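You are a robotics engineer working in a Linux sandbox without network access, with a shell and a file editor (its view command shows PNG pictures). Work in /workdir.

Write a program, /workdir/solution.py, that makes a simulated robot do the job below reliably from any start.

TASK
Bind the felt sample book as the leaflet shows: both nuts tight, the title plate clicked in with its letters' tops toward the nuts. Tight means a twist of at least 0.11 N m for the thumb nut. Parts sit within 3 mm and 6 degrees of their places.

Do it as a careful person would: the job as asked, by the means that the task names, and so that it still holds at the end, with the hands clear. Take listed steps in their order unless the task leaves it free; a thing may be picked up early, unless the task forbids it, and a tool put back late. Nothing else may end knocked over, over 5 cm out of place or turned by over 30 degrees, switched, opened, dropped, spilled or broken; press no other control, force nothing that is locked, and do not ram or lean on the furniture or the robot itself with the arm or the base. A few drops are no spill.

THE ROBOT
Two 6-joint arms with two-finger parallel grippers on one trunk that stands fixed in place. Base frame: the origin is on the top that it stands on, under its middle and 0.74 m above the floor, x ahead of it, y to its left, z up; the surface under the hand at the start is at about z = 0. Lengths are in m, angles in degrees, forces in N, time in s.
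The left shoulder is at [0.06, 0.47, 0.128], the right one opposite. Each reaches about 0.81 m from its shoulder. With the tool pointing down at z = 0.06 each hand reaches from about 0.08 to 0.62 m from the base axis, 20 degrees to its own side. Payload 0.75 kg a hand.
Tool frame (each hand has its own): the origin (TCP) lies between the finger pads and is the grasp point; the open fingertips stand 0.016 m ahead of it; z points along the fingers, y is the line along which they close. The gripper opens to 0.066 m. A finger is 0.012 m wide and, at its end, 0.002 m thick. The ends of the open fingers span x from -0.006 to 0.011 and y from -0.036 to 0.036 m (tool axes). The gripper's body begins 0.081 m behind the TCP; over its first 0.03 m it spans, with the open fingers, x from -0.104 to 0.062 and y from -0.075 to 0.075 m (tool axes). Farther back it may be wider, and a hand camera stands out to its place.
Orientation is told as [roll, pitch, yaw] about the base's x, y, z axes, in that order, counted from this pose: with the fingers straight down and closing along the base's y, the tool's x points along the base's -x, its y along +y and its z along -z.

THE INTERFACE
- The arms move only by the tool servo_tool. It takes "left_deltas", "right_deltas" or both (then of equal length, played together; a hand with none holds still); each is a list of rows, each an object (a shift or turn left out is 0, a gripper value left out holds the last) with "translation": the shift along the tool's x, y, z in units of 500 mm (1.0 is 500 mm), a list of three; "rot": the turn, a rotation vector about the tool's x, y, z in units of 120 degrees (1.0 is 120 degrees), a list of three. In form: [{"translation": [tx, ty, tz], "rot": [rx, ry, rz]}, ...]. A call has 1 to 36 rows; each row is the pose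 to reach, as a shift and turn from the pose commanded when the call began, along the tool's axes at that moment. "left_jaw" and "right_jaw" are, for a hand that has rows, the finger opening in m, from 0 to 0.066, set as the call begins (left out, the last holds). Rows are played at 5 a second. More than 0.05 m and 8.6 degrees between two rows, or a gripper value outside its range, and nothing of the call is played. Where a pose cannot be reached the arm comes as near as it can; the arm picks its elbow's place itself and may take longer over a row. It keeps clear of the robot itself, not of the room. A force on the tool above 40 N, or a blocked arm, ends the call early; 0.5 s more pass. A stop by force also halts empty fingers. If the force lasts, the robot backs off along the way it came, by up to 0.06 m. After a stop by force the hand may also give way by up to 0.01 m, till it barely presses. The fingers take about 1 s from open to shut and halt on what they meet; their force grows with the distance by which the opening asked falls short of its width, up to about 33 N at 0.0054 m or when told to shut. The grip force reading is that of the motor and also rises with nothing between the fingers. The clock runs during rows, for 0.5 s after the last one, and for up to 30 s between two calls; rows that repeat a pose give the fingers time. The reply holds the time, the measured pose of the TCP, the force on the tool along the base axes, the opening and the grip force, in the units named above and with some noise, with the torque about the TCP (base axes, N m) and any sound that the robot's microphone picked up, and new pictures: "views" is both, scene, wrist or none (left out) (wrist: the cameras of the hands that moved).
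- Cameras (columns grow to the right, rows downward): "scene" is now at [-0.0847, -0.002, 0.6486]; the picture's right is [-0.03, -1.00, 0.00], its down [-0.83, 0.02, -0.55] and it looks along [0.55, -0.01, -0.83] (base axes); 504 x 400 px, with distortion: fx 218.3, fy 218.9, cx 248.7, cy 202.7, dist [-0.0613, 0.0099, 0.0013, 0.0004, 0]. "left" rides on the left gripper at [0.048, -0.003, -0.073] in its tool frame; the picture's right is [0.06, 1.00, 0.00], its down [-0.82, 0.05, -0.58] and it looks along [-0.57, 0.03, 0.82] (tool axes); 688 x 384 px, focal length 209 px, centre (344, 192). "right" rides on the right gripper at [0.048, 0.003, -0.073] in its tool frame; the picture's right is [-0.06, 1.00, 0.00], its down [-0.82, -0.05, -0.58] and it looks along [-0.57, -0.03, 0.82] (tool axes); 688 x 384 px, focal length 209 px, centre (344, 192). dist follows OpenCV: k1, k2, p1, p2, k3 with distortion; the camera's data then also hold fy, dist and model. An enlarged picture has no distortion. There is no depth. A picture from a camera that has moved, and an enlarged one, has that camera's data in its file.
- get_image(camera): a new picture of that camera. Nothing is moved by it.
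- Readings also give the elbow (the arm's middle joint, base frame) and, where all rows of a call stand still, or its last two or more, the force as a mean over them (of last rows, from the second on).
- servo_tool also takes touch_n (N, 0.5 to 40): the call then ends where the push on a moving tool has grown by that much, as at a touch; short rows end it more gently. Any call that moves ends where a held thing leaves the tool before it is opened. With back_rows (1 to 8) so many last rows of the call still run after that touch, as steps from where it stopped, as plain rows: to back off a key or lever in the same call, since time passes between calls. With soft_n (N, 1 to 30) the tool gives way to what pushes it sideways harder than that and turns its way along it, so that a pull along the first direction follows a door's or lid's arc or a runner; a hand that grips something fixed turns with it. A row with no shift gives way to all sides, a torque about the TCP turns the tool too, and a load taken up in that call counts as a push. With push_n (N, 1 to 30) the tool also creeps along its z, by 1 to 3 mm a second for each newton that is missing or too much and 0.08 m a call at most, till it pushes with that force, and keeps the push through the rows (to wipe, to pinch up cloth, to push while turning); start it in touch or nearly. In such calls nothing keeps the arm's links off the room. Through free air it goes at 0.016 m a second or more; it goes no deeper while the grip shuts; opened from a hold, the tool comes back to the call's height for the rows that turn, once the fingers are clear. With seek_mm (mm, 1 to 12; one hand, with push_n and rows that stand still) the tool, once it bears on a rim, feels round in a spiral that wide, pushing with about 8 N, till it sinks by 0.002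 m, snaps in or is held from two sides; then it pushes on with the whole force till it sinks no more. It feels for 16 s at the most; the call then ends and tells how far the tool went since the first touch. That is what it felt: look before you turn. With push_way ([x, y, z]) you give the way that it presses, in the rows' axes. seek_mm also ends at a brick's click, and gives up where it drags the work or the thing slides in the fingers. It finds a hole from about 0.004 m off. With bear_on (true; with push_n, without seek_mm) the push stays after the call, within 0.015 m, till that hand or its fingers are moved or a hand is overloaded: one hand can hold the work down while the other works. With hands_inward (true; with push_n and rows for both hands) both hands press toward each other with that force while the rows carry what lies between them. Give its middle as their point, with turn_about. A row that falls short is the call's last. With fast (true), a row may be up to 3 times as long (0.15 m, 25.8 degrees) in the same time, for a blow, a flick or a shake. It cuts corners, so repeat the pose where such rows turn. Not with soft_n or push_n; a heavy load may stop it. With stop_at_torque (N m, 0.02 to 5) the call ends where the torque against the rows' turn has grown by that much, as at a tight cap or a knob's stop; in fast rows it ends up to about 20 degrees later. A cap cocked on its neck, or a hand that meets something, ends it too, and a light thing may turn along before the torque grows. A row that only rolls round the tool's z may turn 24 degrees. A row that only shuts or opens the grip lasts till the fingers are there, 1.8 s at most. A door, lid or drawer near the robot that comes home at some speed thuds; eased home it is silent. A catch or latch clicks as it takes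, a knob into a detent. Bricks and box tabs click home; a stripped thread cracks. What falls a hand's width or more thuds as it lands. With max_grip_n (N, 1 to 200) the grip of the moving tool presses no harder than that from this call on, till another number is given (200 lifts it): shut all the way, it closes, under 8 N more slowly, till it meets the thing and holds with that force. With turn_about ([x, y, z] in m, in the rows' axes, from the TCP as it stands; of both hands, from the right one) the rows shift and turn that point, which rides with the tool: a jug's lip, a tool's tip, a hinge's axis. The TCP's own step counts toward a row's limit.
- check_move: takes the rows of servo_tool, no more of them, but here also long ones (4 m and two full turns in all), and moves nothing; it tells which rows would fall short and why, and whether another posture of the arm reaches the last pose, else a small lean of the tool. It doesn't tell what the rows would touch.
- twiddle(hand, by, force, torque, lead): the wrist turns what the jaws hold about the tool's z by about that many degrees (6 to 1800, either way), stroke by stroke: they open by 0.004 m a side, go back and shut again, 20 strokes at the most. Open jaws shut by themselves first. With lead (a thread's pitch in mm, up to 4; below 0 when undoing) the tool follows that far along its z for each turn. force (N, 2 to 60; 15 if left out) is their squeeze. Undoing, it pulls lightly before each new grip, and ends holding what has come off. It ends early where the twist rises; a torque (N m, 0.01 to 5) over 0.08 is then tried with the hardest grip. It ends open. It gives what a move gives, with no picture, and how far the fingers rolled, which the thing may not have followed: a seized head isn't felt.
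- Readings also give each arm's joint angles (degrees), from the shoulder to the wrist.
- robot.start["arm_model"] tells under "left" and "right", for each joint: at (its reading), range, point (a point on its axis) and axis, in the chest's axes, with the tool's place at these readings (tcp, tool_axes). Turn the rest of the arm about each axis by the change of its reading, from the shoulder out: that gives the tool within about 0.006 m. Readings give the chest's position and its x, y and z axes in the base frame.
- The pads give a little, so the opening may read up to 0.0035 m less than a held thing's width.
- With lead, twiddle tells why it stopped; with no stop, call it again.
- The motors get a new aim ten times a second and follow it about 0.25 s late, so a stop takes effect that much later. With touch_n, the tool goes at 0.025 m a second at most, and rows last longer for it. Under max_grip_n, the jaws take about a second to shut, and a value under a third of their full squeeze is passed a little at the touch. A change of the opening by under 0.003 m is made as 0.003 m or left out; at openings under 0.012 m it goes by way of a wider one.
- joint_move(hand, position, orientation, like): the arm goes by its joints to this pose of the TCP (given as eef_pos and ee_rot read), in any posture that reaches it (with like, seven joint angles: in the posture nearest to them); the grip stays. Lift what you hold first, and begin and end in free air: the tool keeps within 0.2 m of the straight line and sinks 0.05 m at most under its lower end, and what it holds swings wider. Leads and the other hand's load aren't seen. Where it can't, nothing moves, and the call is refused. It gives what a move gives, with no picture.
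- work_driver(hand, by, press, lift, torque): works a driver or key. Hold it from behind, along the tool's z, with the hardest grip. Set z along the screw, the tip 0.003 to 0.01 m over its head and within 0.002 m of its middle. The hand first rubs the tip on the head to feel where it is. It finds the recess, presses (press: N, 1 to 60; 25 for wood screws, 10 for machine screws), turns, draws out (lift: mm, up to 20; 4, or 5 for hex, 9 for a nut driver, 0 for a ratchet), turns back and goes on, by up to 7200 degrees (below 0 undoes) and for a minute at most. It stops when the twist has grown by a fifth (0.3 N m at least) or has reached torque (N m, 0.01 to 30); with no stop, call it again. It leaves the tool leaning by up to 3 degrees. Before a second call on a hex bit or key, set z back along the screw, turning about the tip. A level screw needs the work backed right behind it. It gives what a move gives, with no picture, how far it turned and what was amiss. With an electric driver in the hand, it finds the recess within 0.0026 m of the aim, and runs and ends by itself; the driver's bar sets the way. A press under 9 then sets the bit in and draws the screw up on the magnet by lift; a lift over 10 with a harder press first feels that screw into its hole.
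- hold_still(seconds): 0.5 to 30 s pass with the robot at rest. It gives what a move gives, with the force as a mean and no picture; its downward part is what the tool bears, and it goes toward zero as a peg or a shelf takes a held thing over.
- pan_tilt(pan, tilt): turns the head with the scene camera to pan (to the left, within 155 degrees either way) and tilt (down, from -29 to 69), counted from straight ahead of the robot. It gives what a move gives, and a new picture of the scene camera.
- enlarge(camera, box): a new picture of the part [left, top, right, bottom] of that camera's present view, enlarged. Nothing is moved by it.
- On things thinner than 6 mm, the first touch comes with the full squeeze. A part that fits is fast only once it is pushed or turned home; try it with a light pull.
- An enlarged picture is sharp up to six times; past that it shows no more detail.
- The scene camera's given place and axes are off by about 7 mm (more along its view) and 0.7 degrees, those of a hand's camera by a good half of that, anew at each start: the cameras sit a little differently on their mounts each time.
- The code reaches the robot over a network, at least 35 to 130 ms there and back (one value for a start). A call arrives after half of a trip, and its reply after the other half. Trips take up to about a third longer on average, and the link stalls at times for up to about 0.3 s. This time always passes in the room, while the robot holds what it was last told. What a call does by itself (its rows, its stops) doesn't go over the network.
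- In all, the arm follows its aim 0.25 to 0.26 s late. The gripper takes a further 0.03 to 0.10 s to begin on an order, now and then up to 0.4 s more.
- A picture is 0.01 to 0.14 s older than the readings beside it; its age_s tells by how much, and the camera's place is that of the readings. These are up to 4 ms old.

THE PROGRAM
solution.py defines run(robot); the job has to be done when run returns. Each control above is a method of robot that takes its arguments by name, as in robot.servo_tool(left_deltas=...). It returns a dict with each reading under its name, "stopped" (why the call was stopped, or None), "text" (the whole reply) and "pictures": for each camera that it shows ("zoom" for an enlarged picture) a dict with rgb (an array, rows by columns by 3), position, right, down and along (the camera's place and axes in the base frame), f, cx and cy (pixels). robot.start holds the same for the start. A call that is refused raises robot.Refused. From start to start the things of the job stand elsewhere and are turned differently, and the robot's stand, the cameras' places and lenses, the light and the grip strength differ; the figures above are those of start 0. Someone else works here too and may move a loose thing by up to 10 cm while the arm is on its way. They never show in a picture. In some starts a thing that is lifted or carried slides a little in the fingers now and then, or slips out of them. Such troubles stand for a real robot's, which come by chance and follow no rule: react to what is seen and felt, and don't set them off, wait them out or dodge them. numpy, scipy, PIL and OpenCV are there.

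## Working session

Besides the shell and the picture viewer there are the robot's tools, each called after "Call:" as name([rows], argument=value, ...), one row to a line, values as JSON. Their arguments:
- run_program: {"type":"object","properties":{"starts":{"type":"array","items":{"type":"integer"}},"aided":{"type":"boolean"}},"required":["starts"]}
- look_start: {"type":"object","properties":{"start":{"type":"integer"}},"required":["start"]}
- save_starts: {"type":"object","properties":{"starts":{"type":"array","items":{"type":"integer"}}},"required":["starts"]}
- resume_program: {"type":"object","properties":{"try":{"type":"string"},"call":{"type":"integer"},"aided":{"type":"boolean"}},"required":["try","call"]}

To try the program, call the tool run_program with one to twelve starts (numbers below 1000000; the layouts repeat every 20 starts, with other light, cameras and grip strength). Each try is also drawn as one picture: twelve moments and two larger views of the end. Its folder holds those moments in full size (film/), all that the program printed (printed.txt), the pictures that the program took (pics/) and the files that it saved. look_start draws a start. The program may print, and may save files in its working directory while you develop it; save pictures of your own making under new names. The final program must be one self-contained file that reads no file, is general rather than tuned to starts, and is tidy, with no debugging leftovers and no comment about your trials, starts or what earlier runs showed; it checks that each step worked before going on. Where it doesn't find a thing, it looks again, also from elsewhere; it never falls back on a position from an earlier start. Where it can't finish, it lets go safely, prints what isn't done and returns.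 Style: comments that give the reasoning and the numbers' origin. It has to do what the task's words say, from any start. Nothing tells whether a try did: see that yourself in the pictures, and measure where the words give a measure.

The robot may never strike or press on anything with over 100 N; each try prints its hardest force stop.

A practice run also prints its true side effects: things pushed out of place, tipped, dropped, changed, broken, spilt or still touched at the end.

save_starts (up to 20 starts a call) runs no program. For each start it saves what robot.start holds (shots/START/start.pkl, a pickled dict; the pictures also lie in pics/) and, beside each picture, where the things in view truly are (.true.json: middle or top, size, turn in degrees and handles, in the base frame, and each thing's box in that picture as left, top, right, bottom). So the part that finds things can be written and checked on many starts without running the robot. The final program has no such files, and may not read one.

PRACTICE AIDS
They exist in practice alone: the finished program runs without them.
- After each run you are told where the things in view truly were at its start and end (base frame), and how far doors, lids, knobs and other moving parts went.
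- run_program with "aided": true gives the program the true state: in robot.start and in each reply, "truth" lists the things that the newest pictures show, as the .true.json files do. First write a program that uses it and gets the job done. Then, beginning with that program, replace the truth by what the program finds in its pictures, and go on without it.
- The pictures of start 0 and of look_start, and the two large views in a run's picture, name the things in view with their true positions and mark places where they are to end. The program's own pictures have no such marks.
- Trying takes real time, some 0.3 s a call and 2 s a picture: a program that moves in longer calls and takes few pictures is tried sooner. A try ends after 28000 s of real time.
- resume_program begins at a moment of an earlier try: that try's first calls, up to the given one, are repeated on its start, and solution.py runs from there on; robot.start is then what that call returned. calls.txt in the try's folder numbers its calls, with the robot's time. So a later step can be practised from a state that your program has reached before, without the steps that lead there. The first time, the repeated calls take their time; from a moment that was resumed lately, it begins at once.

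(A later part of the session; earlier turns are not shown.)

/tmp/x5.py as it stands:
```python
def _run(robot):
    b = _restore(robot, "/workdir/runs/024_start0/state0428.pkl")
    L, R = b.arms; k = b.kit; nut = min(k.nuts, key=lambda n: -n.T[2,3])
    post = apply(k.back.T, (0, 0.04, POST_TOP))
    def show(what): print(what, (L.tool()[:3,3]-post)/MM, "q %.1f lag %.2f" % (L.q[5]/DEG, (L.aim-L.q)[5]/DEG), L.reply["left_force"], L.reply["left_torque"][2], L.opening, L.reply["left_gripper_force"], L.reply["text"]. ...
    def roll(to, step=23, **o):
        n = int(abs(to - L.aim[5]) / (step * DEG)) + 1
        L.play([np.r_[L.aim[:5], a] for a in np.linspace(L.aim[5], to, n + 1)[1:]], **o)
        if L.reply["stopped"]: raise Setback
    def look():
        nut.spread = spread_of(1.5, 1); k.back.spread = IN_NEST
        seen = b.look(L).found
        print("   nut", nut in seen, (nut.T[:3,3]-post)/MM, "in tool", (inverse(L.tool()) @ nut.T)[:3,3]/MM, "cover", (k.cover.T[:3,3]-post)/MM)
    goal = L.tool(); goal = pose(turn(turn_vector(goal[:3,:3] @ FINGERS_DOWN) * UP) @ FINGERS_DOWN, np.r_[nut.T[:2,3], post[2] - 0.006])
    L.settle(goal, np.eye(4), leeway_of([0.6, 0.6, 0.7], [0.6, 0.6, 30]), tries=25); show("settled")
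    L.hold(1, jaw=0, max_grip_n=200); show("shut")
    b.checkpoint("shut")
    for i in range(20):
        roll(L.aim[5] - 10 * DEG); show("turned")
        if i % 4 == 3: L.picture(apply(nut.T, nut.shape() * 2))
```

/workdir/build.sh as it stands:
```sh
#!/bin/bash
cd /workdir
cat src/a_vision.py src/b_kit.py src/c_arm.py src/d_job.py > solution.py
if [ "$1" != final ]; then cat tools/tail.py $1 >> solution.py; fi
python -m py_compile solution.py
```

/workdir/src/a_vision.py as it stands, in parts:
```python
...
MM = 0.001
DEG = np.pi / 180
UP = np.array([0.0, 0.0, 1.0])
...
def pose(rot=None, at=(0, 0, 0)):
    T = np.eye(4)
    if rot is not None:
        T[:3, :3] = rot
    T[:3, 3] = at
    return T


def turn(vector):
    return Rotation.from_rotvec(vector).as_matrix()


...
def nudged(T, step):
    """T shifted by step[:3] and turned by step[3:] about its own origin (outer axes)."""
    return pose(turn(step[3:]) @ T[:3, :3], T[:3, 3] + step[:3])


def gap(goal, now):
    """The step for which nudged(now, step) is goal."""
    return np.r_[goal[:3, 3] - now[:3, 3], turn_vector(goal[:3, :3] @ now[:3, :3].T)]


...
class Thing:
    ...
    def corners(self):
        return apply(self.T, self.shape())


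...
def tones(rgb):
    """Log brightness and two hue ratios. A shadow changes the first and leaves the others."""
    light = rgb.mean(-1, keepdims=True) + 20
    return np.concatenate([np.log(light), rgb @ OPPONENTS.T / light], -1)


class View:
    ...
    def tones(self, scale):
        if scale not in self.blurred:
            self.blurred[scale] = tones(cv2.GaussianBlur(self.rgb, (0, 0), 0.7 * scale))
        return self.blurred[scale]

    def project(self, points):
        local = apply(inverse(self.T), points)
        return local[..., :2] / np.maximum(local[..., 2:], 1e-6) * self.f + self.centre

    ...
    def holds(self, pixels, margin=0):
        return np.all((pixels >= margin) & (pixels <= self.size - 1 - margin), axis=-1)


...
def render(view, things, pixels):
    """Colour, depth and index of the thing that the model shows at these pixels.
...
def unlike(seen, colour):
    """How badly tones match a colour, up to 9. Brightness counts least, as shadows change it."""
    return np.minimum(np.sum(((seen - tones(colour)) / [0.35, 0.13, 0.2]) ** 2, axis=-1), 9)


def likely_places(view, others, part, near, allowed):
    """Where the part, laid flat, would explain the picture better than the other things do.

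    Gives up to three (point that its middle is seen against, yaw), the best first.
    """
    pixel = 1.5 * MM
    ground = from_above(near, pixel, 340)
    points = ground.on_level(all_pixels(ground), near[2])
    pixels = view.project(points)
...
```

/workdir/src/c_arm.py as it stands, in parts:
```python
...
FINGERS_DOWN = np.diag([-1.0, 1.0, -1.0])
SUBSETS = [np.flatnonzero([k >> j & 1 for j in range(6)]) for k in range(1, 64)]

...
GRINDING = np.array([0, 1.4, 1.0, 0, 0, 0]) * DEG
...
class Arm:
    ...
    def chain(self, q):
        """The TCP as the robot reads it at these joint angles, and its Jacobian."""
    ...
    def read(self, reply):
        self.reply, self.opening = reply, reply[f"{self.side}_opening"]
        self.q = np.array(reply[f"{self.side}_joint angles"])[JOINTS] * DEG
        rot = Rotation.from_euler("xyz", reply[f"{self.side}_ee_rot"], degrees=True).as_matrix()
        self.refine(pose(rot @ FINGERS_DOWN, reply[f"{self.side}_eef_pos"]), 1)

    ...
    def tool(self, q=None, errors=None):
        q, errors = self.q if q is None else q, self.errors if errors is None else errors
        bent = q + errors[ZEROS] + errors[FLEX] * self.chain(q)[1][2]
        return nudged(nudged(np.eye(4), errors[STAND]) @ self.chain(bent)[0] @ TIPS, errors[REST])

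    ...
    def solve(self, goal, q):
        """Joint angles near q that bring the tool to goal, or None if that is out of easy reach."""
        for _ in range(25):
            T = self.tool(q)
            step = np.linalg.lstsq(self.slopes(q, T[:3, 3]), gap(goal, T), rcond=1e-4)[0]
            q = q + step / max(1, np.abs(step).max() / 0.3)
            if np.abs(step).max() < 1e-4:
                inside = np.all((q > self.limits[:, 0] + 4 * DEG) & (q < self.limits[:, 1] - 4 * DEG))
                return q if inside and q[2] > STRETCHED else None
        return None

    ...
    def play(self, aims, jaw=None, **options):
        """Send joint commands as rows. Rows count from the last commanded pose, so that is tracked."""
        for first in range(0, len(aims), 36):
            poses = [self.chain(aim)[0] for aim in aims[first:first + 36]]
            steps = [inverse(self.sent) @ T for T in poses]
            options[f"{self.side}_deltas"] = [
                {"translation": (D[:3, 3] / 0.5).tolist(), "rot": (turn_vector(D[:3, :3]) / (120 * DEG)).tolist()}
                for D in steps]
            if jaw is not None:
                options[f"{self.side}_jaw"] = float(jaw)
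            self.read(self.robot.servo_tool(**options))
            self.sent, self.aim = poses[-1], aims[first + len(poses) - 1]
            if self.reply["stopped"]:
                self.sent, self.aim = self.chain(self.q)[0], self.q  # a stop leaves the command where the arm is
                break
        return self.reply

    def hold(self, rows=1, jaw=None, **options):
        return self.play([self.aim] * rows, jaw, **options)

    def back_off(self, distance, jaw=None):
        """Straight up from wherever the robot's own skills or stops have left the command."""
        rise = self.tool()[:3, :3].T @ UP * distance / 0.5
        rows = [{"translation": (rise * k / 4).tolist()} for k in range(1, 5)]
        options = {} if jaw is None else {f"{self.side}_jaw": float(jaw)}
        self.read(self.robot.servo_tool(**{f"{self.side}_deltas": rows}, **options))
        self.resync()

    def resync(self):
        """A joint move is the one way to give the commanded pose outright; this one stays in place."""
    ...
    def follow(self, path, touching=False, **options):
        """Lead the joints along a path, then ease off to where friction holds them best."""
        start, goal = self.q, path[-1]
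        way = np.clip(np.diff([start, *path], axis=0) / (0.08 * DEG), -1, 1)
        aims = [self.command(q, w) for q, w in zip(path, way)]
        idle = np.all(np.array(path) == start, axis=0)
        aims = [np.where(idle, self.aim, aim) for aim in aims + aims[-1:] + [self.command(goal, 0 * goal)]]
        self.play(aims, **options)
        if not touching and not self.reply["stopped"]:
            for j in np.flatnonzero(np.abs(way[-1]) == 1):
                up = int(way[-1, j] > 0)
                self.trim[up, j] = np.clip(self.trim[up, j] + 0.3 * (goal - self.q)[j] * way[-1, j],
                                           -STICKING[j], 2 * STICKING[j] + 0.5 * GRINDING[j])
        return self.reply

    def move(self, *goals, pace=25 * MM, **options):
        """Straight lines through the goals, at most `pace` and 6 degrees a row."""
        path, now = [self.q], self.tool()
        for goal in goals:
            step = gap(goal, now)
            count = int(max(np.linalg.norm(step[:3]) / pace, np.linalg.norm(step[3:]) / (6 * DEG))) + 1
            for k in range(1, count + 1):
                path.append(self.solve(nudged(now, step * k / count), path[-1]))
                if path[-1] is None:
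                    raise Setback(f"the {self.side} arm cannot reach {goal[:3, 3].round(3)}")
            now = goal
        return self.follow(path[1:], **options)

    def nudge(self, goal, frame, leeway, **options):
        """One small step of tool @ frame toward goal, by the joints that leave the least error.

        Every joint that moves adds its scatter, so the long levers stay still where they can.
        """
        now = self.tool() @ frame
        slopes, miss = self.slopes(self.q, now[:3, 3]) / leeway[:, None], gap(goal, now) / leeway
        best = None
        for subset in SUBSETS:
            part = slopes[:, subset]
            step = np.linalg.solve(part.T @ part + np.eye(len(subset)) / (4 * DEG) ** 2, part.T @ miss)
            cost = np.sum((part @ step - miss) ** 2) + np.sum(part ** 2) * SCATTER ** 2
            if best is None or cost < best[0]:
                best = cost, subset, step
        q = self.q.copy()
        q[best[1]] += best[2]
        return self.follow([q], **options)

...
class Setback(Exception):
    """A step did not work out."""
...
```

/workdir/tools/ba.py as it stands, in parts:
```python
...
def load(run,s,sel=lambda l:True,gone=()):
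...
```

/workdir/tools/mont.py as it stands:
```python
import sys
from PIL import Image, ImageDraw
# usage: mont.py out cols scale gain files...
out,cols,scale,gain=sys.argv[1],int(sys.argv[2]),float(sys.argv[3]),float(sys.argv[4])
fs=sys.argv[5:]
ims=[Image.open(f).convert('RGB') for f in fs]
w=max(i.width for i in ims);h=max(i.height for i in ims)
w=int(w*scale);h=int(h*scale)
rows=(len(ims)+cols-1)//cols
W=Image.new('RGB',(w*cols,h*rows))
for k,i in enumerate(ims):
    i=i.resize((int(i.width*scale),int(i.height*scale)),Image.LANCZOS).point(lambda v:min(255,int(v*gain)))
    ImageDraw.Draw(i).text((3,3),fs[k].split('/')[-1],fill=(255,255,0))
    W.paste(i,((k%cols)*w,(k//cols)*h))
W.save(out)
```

Call:
resume_program(try="024_start0", call=428)

```text
start 0: the program ran to its end; ended at 617 s after 51 calls; force stops 0; side effects: felt nut is still touched; picture: runs/025_start0/film.png
truly, at the start (base frame, m): green sample leaf middle [0.275, 0.164, 0.022], turned -90.0 degrees; spacer strip middle [0.275, 0.325, 0.022], turned -90.0 degrees; blue sample leaf middle [0.455, -0.186, 0.022], turned -90.0 degrees; spacer strip middle [0.365, 0.325, 0.022], turned -90.0 degrees; red sample leaf middle [0.455, 0.164, 0.022], turned -90.0 degrees; spacer strip middle [0.455, 0.325, 0.022], turned -90.0 degrees; yellow sample leaf middle [0.275, -0.186, 0.022], turned -90.0 degrees; spacer strip middle [0.275, -0.345, 0.022], turned -90.0 degrees; pink sample leaf middle [0.365, 0.164, 0.022], turned -90.0 degrees; spacer strip middle [0.365, -0.345, 0.022], turned -90.0 degrees; front cover middle [0.365, -0.181, 0.023], turned -90.0 degrees; thumb nut middle [0.43, 0.059, 0.019], turned 75.0 degrees; thumb nut middle [0.388, 0.02, 0.019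], turned -176.0 degrees; title plate middle [0.465, -0.01, 0.023], turned -90.0 degrees; back cover middle [0.305, -0.01, 0.033], turned -90.0 degrees; sample book kit board middle [0.365, -0.01, 0.01], turned -90.0 degrees
truly, at the end (base frame, m): green sample leaf middle [0.306, -0.013, 0.02], turned -91.0 degrees; spacer strip middle [0.324, -0.011, 0.021], turned -91.0 degrees; blue sample leaf middle [0.306, -0.013, 0.025], turned -90.0 degrees; spacer strip middle [0.323, -0.011, 0.041], turned -90.0 degrees; red sample leaf middle [0.306, -0.012, 0.03], turned -91.0 degrees; spacer strip middle [0.324, -0.011, 0.031], turned -90.0 degrees; yellow sample leaf middle [0.306, -0.012, 0.035], turned -90.0 degrees; spacer strip middle [0.324, -0.011, 0.026], turned -90.0 degrees; pink sample leaf middle [0.306, -0.012, 0.039], turned -90.0 degrees; spacer strip middle [0.324, -0.011, 0.036], turned -90.0 degrees; front cover middle [0.305, -0.006, 0.044], turned -90.0 degrees; thumb nut middle [0.323, 0.029, 0.053], turned 79.0 degrees; thumb nut middle [0.388, 0.02, 0.019], turned -176.0 degrees; title plate middle [0.465, -0.01, 0.023], turned -90.0 degrees; back cover middle [0.305, -0.01, 0.034], turned -90.0 degrees; sample book kit board middle [0.365, -0.01, 0.01], turned -90.0 degrees
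settled [ 0.75 -0.01 -6.04] q 64.5 lag 0.22 [-1.0, 3.4, -0.3] -0.03 0.0254 0.0 
shut [ 0.95 -0.35 -5.95] q 64.5 lag 0.22 [0.5, 0.1, -0.1] -0.01 0.0167 33.0 
CHECKPOINT 454 shut
turned [ 0.96 -0.25 -5.94] q 55.0 lag -0.33 [-0.1, -0.1, 0.9] 0.0 0.0167 32.7 
turned [ 0.95 -0.22 -5.94] q 45.1 lag -0.43 [-2.6, 3.6, -0.7] 0.03 0.0167 32.4 
turned [ 0.96 -0.14 -5.94] q 35.3 lag -0.58 [2.1, -2.3, 2.1] 0.03 0.0167 33.2 
turned [ 0.96 -0.14 -5.94] q 25.2 lag -0.48 [-0.9, 2.1, 0.7] 0.05 0.0167 33.1 
turned [ 1.06 -0.14 -6.04] q 15.1 lag -0.41 [-0.5, 1.1, 1.1] -0.02 0.0167 33.2 
turned [ 1.08 -0.05 -6.03] q 5.0 lag -0.31 [-0.8, 0.2, 0.1] 0.03 0.0167 33.3 
turned [ 1.17 -0.05 -6.04] q -4.9 lag -0.40 [-1.0, 0.5, 1.5] 0.03 0.0167 33.2 
turned [ 1.18 -0.05 -6.03] q -15.2 lag -0.09 [0.3, -0.8, 1.9] 0.01 0.0167 32.7 
turned [ 1.17 -0.05 -6.04] q -25.1 lag -0.22 [-2.1, 2.8, -0.1] 0.03 0.0167 32.9 
turned [ 1.15 -0.05 -6.05] q -34.8 lag -0.50 [-2.1, 4.6, -0.6] 0.02 0.0167 32.8 
turned [ 1.07 -0.05 -5.93] q -44.9 lag -0.38 [-2.6, 4.2, -0.1] 0.02 0.0167 32.8 
turned [ 0.86 -0.   -5.73] q -54.7 lag -0.59 [-2.1, 3.4, -0.5] 0.02 0.0167 32.8 
turned [ 0.78 -0.01 -5.53] q -64.8 lag -0.51 [-1.4, 0.4, 1.8] 0.0 0.0167 33.0 
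turned [ 0.66 -0.1  -5.63] q -74.8 lag -0.52 [-2.6, 3.0, -0.8] 0.03 0.0167 33.0 
turned [ 0.67 -0.1  -5.63] q -84.8 lag -0.53 [-1.6, 2.6, -0.4] -0.02 0.0167 33.0 
turned [ 0.67 -0.1  -5.63] q -95.1 lag -0.20 [-2.3, 2.7, -0.6] 0.02 0.0167 33.5 
turned [ 0.66 -0.09 -5.53] q -104.6 lag -0.65 [-2.4, 4.1, 0.3] 0.06 0.0167 33.3 
turned [ 0.75 -0.21 -5.63] q -115.0 lag -0.30 [-1.1, 0.5, 0.4] 0.03 0.0167 32.5 
turned [ 0.86 -0.21 -5.72] q -124.6 lag -0.71 [2.2, -2.3, 2.7] 0.01 0.0167 32.9 
turned [ 0.86 -0.22 -5.83] q -134.6 lag -0.71 [-0.1, 1.2, 0.1] 0.04 0.0167 32.9 
real 49 cpu 1
```

```bash
cd /workdir && python - <<'E'
s=open('/tmp/x5.py').read()
s=s.replace("state0428","state0435")
i=s.index("    goal = L.tool()")
s=s[:i]+'''    q = L.solve(pose(L.tool()[:3,:3], np.r_[nut.T[:2,3], post[2] - 0.006]), L.q)
    L.play([np.r_[(L.aim + q - L.q)[:5], L.aim[5]]]); show("lowered")
    for j in range(5):
        roll(135 * DEG); look()
        b.checkpoint("open")
        L.hold(1, jaw=0, max_grip_n=200); show("shut")
        for i in range(12):
            roll(L.aim[5] - 22.5 * DEG); show("turned")
            if L.reply["left_torque"][2] > 0.15 or (L.q - L.aim)[5] > 1.5 * DEG: break
        else:
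            L.hold(1, jaw=0.025); continue
        break
    b.checkpoint("tight")
    for i in range(12):
        roll(L.aim[5] - 4 * DEG); show("more")
'''
open('/tmp/x5.py','w').write(s)
E
./build.sh /tmp/x5.py
```

```text
(no output)
```

Call:
resume_program(try="024_start0", call=435)

```text
start 0: the program ran to its end; ended at 609 s after 37 calls; force stops 0; side effects: felt nut is still touched; picture: runs/026_start0/film.png
truly, at the start (base frame, m): green sample leaf middle [0.275, 0.164, 0.022], turned -90.0 degrees; spacer strip middle [0.275, 0.325, 0.022], turned -90.0 degrees; blue sample leaf middle [0.455, -0.186, 0.022], turned -90.0 degrees; spacer strip middle [0.365, 0.325, 0.022], turned -90.0 degrees; red sample leaf middle [0.455, 0.164, 0.022], turned -90.0 degrees; spacer strip middle [0.455, 0.325, 0.022], turned -90.0 degrees; yellow sample leaf middle [0.275, -0.186, 0.022], turned -90.0 degrees; spacer strip middle [0.275, -0.345, 0.022], turned -90.0 degrees; pink sample leaf middle [0.365, 0.164, 0.022], turned -90.0 degrees; spacer strip middle [0.365, -0.345, 0.022], turned -90.0 degrees; front cover middle [0.365, -0.181, 0.023], turned -90.0 degrees; thumb nut middle [0.43, 0.059, 0.019], turned 75.0 degrees; thumb nut middle [0.388, 0.02, 0.019], turned -176.0 degrees; title plate middle [0.465, -0.01, 0.023], turned -90.0 degrees; back cover middle [0.305, -0.01, 0.033], turned -90.0 degrees; sample book kit board middle [0.365, -0.01, 0.01], turned -90.0 degrees
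truly, at the end (base frame, m): green sample leaf middle [0.306, -0.013, 0.02], turned -91.0 degrees; blue sample leaf middle [0.306, -0.013, 0.025], turned -91.0 degrees; red sample leaf middle [0.306, -0.012, 0.03], turned -91.0 degrees; yellow sample leaf middle [0.306, -0.012, 0.035], turned -91.0 degrees; pink sample leaf middle [0.306, -0.012, 0.04], turned -91.0 degrees; front cover middle [0.306, -0.007, 0.045], turned -91.0 degrees; thumb nut middle [0.324, 0.029, 0.051], turned -41.0 degrees; thumb nut middle [0.388, 0.02, 0.019], turned -176.0 degrees; title plate middle [0.465, -0.01, 0.023], turned -90.0 degrees; back cover middle [0.305, -0.011, 0.033], turned -91.0 degrees; sample book kit board middle [0.365, -0.01, 0.01], turned -90.0 degrees; leaflet middle [0.625, -0.039, 0.133], turned -90.0 degrees
 -5.7 ] q 90.5 lag -0.50 [0.6, -1.6, 4.0] 0.01 0.0157 33.1 
turned [ 0.52 -0.39 -5.81] q 68.1 lag -0.60 [-0.6, 0.2, 2.1] 0.04 0.0157 32.8 
turned [ 0.33 -0.21 -5.8 ] q 45.5 lag -0.50 [1.7, -0.6, 3.8] 0.08 0.0157 32.6 
turned [ 0.44  0.1  -5.81] q 23.1 lag -0.62 [-1.5, 2.9, 0.2] 0.02 0.0157 33.0 
turned [ 0.73  0.3  -5.91] q 0.5 lag -0.52 [1.4, -1.9, 2.4] 0.03 0.0157 33.3 
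turned [ 1.23  0.38 -6.  ] q -22.1 lag -0.40 [-3.5, 4.3, -0.4] 0.05 0.0157 32.6 
turned [ 1.41  0.28 -5.91] q -44.4 lag -0.59 [-0.1, -0.4, 2.5] 0.0 0.0157 33.5 
turned [ 1.52  0.16 -5.91] q -67.0 lag -0.50 [-2.8, 2.5, -0.2] 0.04 0.0157 32.6 
turned [ 1.24  0.71 -5.61] q -89.5 lag -0.52 [-2.1, 3.5, -0.6] 0.02 0.0157 32.9 
turned [ 1.24  0.3  -5.61] q -111.8 lag -0.71 [-1.4, 2.8, 0.5] 0.02 0.0157 32.6 
turned [ 1.32  0.45 -5.41] q -134.4 lag -0.60 [-4.9, 7.2, -0.8] 0.05 0.0157 33.4 
  look 1 call 454 left blur 0.4 met 0.96 of 350 back cover:0/0 thumb nut:19/27 thumb nut:19/20
   nut True [ 1.24 -0.51 -8.74] in tool [-0.91  1.65  3.57] cover [  0.96 -40.15 -11.94]
CHECKPOINT 454 open
shut [ 1.34 -0.32 -5.4 ] q 134.9 lag 0.10 [-1.9, 2.0, -0.1] 0.03 0.0157 33.3 
turned [ 0.88 -0.71 -5.43] q 113.0 lag -0.50 [-1.8, 3.6, -0.7] 0.03 0.0157 33.2 
turned [ 0.56 -1.01 -5.24] q 90.8 lag -0.77 [1.3, -1.9, 3.6] 0.02 0.0157 32.6 
turned [ 0.46 -0.8  -5.35] q 68.3 lag -0.78 [-2.4, 1.8, 2.4] 0.12 0.0157 33.2 
turned [ 0.47 -0.48 -5.44] q 46.1 lag -1.13 [2.2, -3.5, 6.8] 0.15 0.0157 32.1 
turned [ 0.78 -0.31 -5.54] q 24.5 lag -1.99 [-1.1, 0.5, 3.8] 0.22 0.0157 32.8 
CHECKPOINT 460 tight
more [ 0.89 -0.32 -5.44] q 20.3 lag -1.79 [-1.0, 0.1, 2.6] 0.26 0.0157 33.1 
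more [ 0.86 -0.32 -5.46] q 16.4 lag -1.95 [-1.3, 0.8, 2.0] 0.26 0.0157 33.4 
more [ 0.96 -0.32 -5.46] q 12.7 lag -2.20 [-0.4, -2.6, 4.3] 0.31 0.0158 32.6 
more [ 1.06 -0.44 -5.56] q 8.5 lag -2.04 [0.7, -1.9, 5.5] 0.36 0.0158 32.6 
more [ 1.06 -0.46 -5.46] q 4.7 lag -2.18 [-3.7, 3.7, 0.1] 0.4 0.0158 33.0 
more [ 1.05 -0.34 -5.45] q 1.1 lag -2.57 [-3.8, 4.2, -0.1] 0.39 0.0158 33.1 
more [ 1.05 -0.31 -5.47] q -2.9 lag -2.63 [-1.8, 2.1, 1.1] 0.41 0.0158 33.1 
more [ 1.07 -0.31 -5.45] q -6.6 lag -2.90 [-1.8, 2.3, 2.9] 0.44 0.0158 33.0 
more [ 1.28  0.11 -5.55] q -11.0 lag -2.48 [-2.9, 4.2, 3.1] 0.43 0.0162 32.7 
more [ 1.31  0.84 -5.74] q -15.0 lag -2.48 [-4.4, 6.3, 1.4] 0.37 0.0164 33.2 
more [ 1.46  1.37 -5.73] q -19.2 lag -2.30 [-4.9, 6.3, 2.0] 0.37 0.0166 33.3 
more [ 1.67  1.9  -5.63] q -23.1 lag -2.43 [0.0, 2.2, 6.6] 0.08 0.0166 33.3 
real 71 cpu 1
```

```bash
cd /workdir && python - <<'E'
import pickle,glob
L=pickle.load(open('/workdir/runs/026_start0/log.pkl','rb'))
print(L['log'][-1][2]['text'])
keys=set()
for f in glob.glob('runs/*/log.pkl'):
    try: L=pickle.load(open(f,'rb'))
    except Exception as e: continue
    for i,e in enumerate(L['log'] if isinstance(L,dict) else L):
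        if e and isinstance(e[2],dict):
            keys|=set(e[2])
            for k in e[2]:
                if 'sound' in k or 'hear' in k: print(f,i,k,e[2][k])
print(keys)
E
python tools/mont.py pics/m.png 2 1 1.6 $(ls runs/026_start0/film/*.png | tail -2)
```

```text
clock: 609.4
left_eef_pos: [0.3223, 0.0356, 0.0655]
left_ee_rot: [-2.8, -1.6, -79.7]
left_force: [0.0, 2.2, 6.6]
left_torque: [0.21, 0.17, 0.08]
left_opening: 0.0166
left_gripper_force: 33.3
left_joint angles: [57.6, 33.9, 0.0, 71.4, 3.3, 74.4, -23.1]
left_elbow: [0.1761, 0.287, 0.344]
right_eef_pos: [0.1356, -0.2621, 0.1692]
right_ee_rot: [-0.7, -3.0, 91.1]
right_force: [-0.3, -0.2, 0.0]
right_torque: [-0.01, 0.01, -0.02]
right_opening: 0.0659
right_gripper_force: 0.0
right_joint angles: [69.6, -27.3, 0.0, 127.5, 0.4, 76.8, -21.6]
right_elbow: [0.0308, -0.5489, 0.4221]
left joints allow a turn about the tool's z of: [150.0, -200.0]
chest position: [0.0001, 0.0001, 0.128]
chest axes: [[1.0, 0.0, 0.0001], [0.0, 1.0, 0.0], [-0.0001, 0.0, 1.0]]
head pan, tilt: [-1.5, 56.5]Traceback (most recent call last):
  File "<stdin>", line 9, in <module>
KeyError: 2
```

```bash
cd /workdir && python - <<'E'
import json,glob
import numpy as np
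for s in range(20):
    things={}
    for f in glob.glob(f'/workdir/shots/{s}/pics/*.true.json'):
        for t in json.load(open(f))['things']:
            things[(t['name'],tuple(t['centre']))]=t
    b=[t for t in things.values() if 'board' in t['name']][0]; c=np.array(b['centre'])
    def rel(n): return [(*((np.array(t['centre'])-c)*1000).round().astype(int)[:2].tolist(),round(t['yaw']),t['tilt']) for t in things.values() if t['name'].startswith(n)]
    print(s,c[:2],b['yaw'],'plate',rel('title'),'leaflet',rel('leaflet'),'nuts',rel('thumb'),[rel(n)[0][:3] for n in ('green','blue','red','yellow','pink','front') if rel(n)]==[(-90,174,-90),(90,-176,-90),(90,174,-90),(-90,-176,-90),(0,174,-90),(0,-171,-90)])
E
```

```text
0 [ 0.365 -0.01 ] -90.0 plate [(100, 0, -90, 0)] leaflet [] nuts [(65, 69, 75, 0), (23, 30, -176, 0)] True
1 [ 0.365 -0.01 ] -90.0 plate [(100, 0, -90, 0)] leaflet [] nuts [(105, 60, 125, 0), (91, -61, 67, 0)] True
2 [ 0.365 -0.01 ] -90.0 plate [(100, 0, -90, 0)] leaflet [] nuts [(23, -79, 163, 0), (30, -3, 69, 0)] True
3 [ 0.365 -0.01 ] -90.0 plate [(100, 0, -90, 0)] leaflet [] nuts [(125, 61, 110, 0), (12, -20, -80, 0)] True
4 [0.365 0.04 ] -90.0 plate [(100, 0, -90, 0)] leaflet [] nuts [(138, 29, 41, 0), (-4, 10, 50, 0)] True
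5 [ 0.365 -0.01 ] -90.0 plate [(100, 0, -90, 0)] leaflet [] nuts [(18, 16, 89, 0), (100, -71, 46, 0)] True
6 [ 0.365 -0.06 ] -90.0 plate [(100, 0, -90, 0)] leaflet [] nuts [(58, 31, -172, 0), (22, -85, 150, 0)] True
7 [ 0.365 -0.01 ] -90.0 plate [(100, 0, -90, 0)] leaflet [] nuts [(84, 70, -132, 0), (35, 82, -149, 0)] True
8 [ 0.365 -0.01 ] -90.0 plate [(100, 0, -90, 0)] leaflet [] nuts [(120, 78, 78, 0), (65, -62, -56, 0)] True
9 [ 0.365 -0.01 ] -90.0 plate [(100, 0, -90, 0)] leaflet [] nuts [(135, -24, 167, 0), (67, -79, -44, 0)] True
10 [0.365 0.04 ] -90.0 plate [(100, 0, -90, 0)] leaflet [] nuts [(159, -44, 2, 144), (32, 66, 5, 0)] True
11 [0.365 0.04 ] -90.0 plate [(100, 0, -90, 0)] leaflet [] nuts [(21, -71, 52, 0), (110, -84, -7, 0)] True
12 [ 0.365 -0.01 ] -90.0 plate [(100, 0, -90, 0)] leaflet [] nuts [(112, -69, 68, 0), (72, 57, 71, 0)] True
13 [ 0.365 -0.01 ] -90.0 plate [(100, 0, -90, 0)] leaflet [] nuts [(113, 68, -97, 0), (-4, -21, -80, 0)] True
14 [ 0.365 -0.06 ] -90.0 plate [(100, 0, -90, 0)] leaflet [] nuts [(41, -80, -26, 0), (83, 55, -163, 0)] True
15 [0.315 0.04 ] -90.0 plate [(100, 0, -90, 0)] leaflet [] nuts [(46, 82, -5, 0), (-7, -45, 48, 0)] True
16 [ 0.365 -0.01 ] -90.0 plate [(100, 0, -90, 0)] leaflet [] nuts [(2, -61, -84, 0), (63, 56, 131, 0)] True
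17 [ 0.365 -0.06 ] -90.0 plate [(100, 0, -90, 0)] leaflet [] nuts [(67, -81, 155, 0), (57, -2, 122, 0)] True
18 [0.365 0.04 ] -90.0 plate [(100, 0, -90, 0)] leaflet [] nuts [(18, 64, 139, 0), (56, 13, 126, 0)] True
19 [ 0.365 -0.01 ] -90.0 plate [(100, 0, -90, 0)] leaflet [] nuts [(4, -3, -135, 0), (128, 54, -7, 0)] True
```

```bash
cd /workdir && cp -r src /tmp/src_v1 && python - <<'E'
s=open('src/c_arm.py').read()

s=s.replace('''            if np.abs(step).max() < 1e-4:
                inside''','''            if np.abs(step).max() < 1e-4:
                q[5] = (q[5] + np.pi) % (2 * np.pi) - np.pi
                inside''')

s=s.replace('''                self.sent, self.aim = self.chain(self.q)[0], self.q  # a stop leaves the command where the arm is
                break
        return self.reply
''','''                self.sent, self.aim = self.chain(self.q)[0], self.q  # a stop leaves the command where the arm is
                raise Setback(self.reply["stopped"])
''')
s=s.replace('''        return self.play([self.aim] * rows, jaw, **options)
''','''        self.play([self.aim] * rows, jaw, **options)

    def roll(self, by):
        """Turn the last joint alone, within the 24 degrees that such a row may have."""
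        count = int(abs(by) / (23 * DEG)) + 1
        self.play([self.aim + ROLL * by * k / count for k in range(1, count + 1)])

    def twist(self):
        """The torque that resists a clockwise roll."""
        return -np.dot(self.reply[f"{self.side}_torque"], self.chain(self.q)[0][:3, 2])
''')
s=s.replace('''        if not touching and not self.reply["stopped"]:''','''        if not touching:''')
s=s.replace('''0.5 * GRINDING[j])
        return self.reply
''','''0.5 * GRINDING[j])
''')
a=s.index('    def move(self'); b=s.index('    def nudge(self')
s=s[:a]+'''    def move(self, *goals, pace=25 * MM, **options):
        """Straight lines through the goals, at most `pace` and 6 degrees a row.

        The roll is led by its joint, so it goes the way round that keeps within its range.
        """
        def joints(goal, near):
            q = self.solve(goal, near)
            if q is None:
                raise Setback(f"the {self.side} arm cannot reach {goal[:3, 3].round(3)}")
            return q

        def rolled(T, angle):
            return T @ pose(turn(-UP * angle))

        path = [self.q]
        for goal in goals:
            first, last = path[-1][5], joints(goal, path[-1])[5]
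            start = rolled(self.tool(path[-1]), -first)
            step = gap(rolled(goal, -last), start)
            count = int(max(np.linalg.norm(step[:3]) / pace,
                            (np.linalg.norm(step[3:]) + abs(last - first)) / (7 * DEG))) + 1
            for share in np.arange(1, count + 1) / count:
                path.append(joints(rolled(nudged(start, step * share), first + share * (last - first)), path[-1]))
        self.follow(path[1:], **options)

'''+s[b:]
s=s.replace('''        return self.follow([q], **options)''','''        self.follow([q], **options)''')
s=s.replace('''SUBSETS = [''','''ROLL = np.eye(6)[5]  # the last joint; its reading grows anticlockwise, seen from behind the hand
SUBSETS = [''')
open('src/c_arm.py','w').write(s)

s=open('src/a_vision.py').read()
s=s.replace('''def likely_places(''','''def presence(view, things, thing):
    """The share of a thing's visible face that looks more like it than like what lies behind it."""
    flat = view.project(thing.corners())
    pixels = np.stack(np.meshgrid(*np.linspace(flat.min(0), flat.max(0), 60).T), -1).reshape(-1, 2)
    pixels = pixels[view.holds(pixels)]
    own, _, owner = render(view, things, pixels)
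    behind = render(view, [t for t in things if t is not thing], pixels)[0]
    telling = (owner == things.index(thing)) & (unlike(tones(own), behind) > 2)
    if telling.sum() < 30:
        return 0.0
    seen = view.true_tones(pixels[telling])
    return np.mean(unlike(seen, own[telling]) < unlike(seen, behind[telling]))


def likely_places(''')
open('src/a_vision.py','w').write(s)
E
python tools/mont.py pics/m.png 3 0.6 1 $(python - <<'E'
import re
t=open('/workdir/runs/016_start0/printed.txt').read().splitlines()
for i,l in enumerate(t):
    if l.startswith('lies'):
        n=int(t[i-1].split()[1]); print(f'runs/016_start0/look{n:03d}.jpg')
E
)
```

```text
(no output)
```

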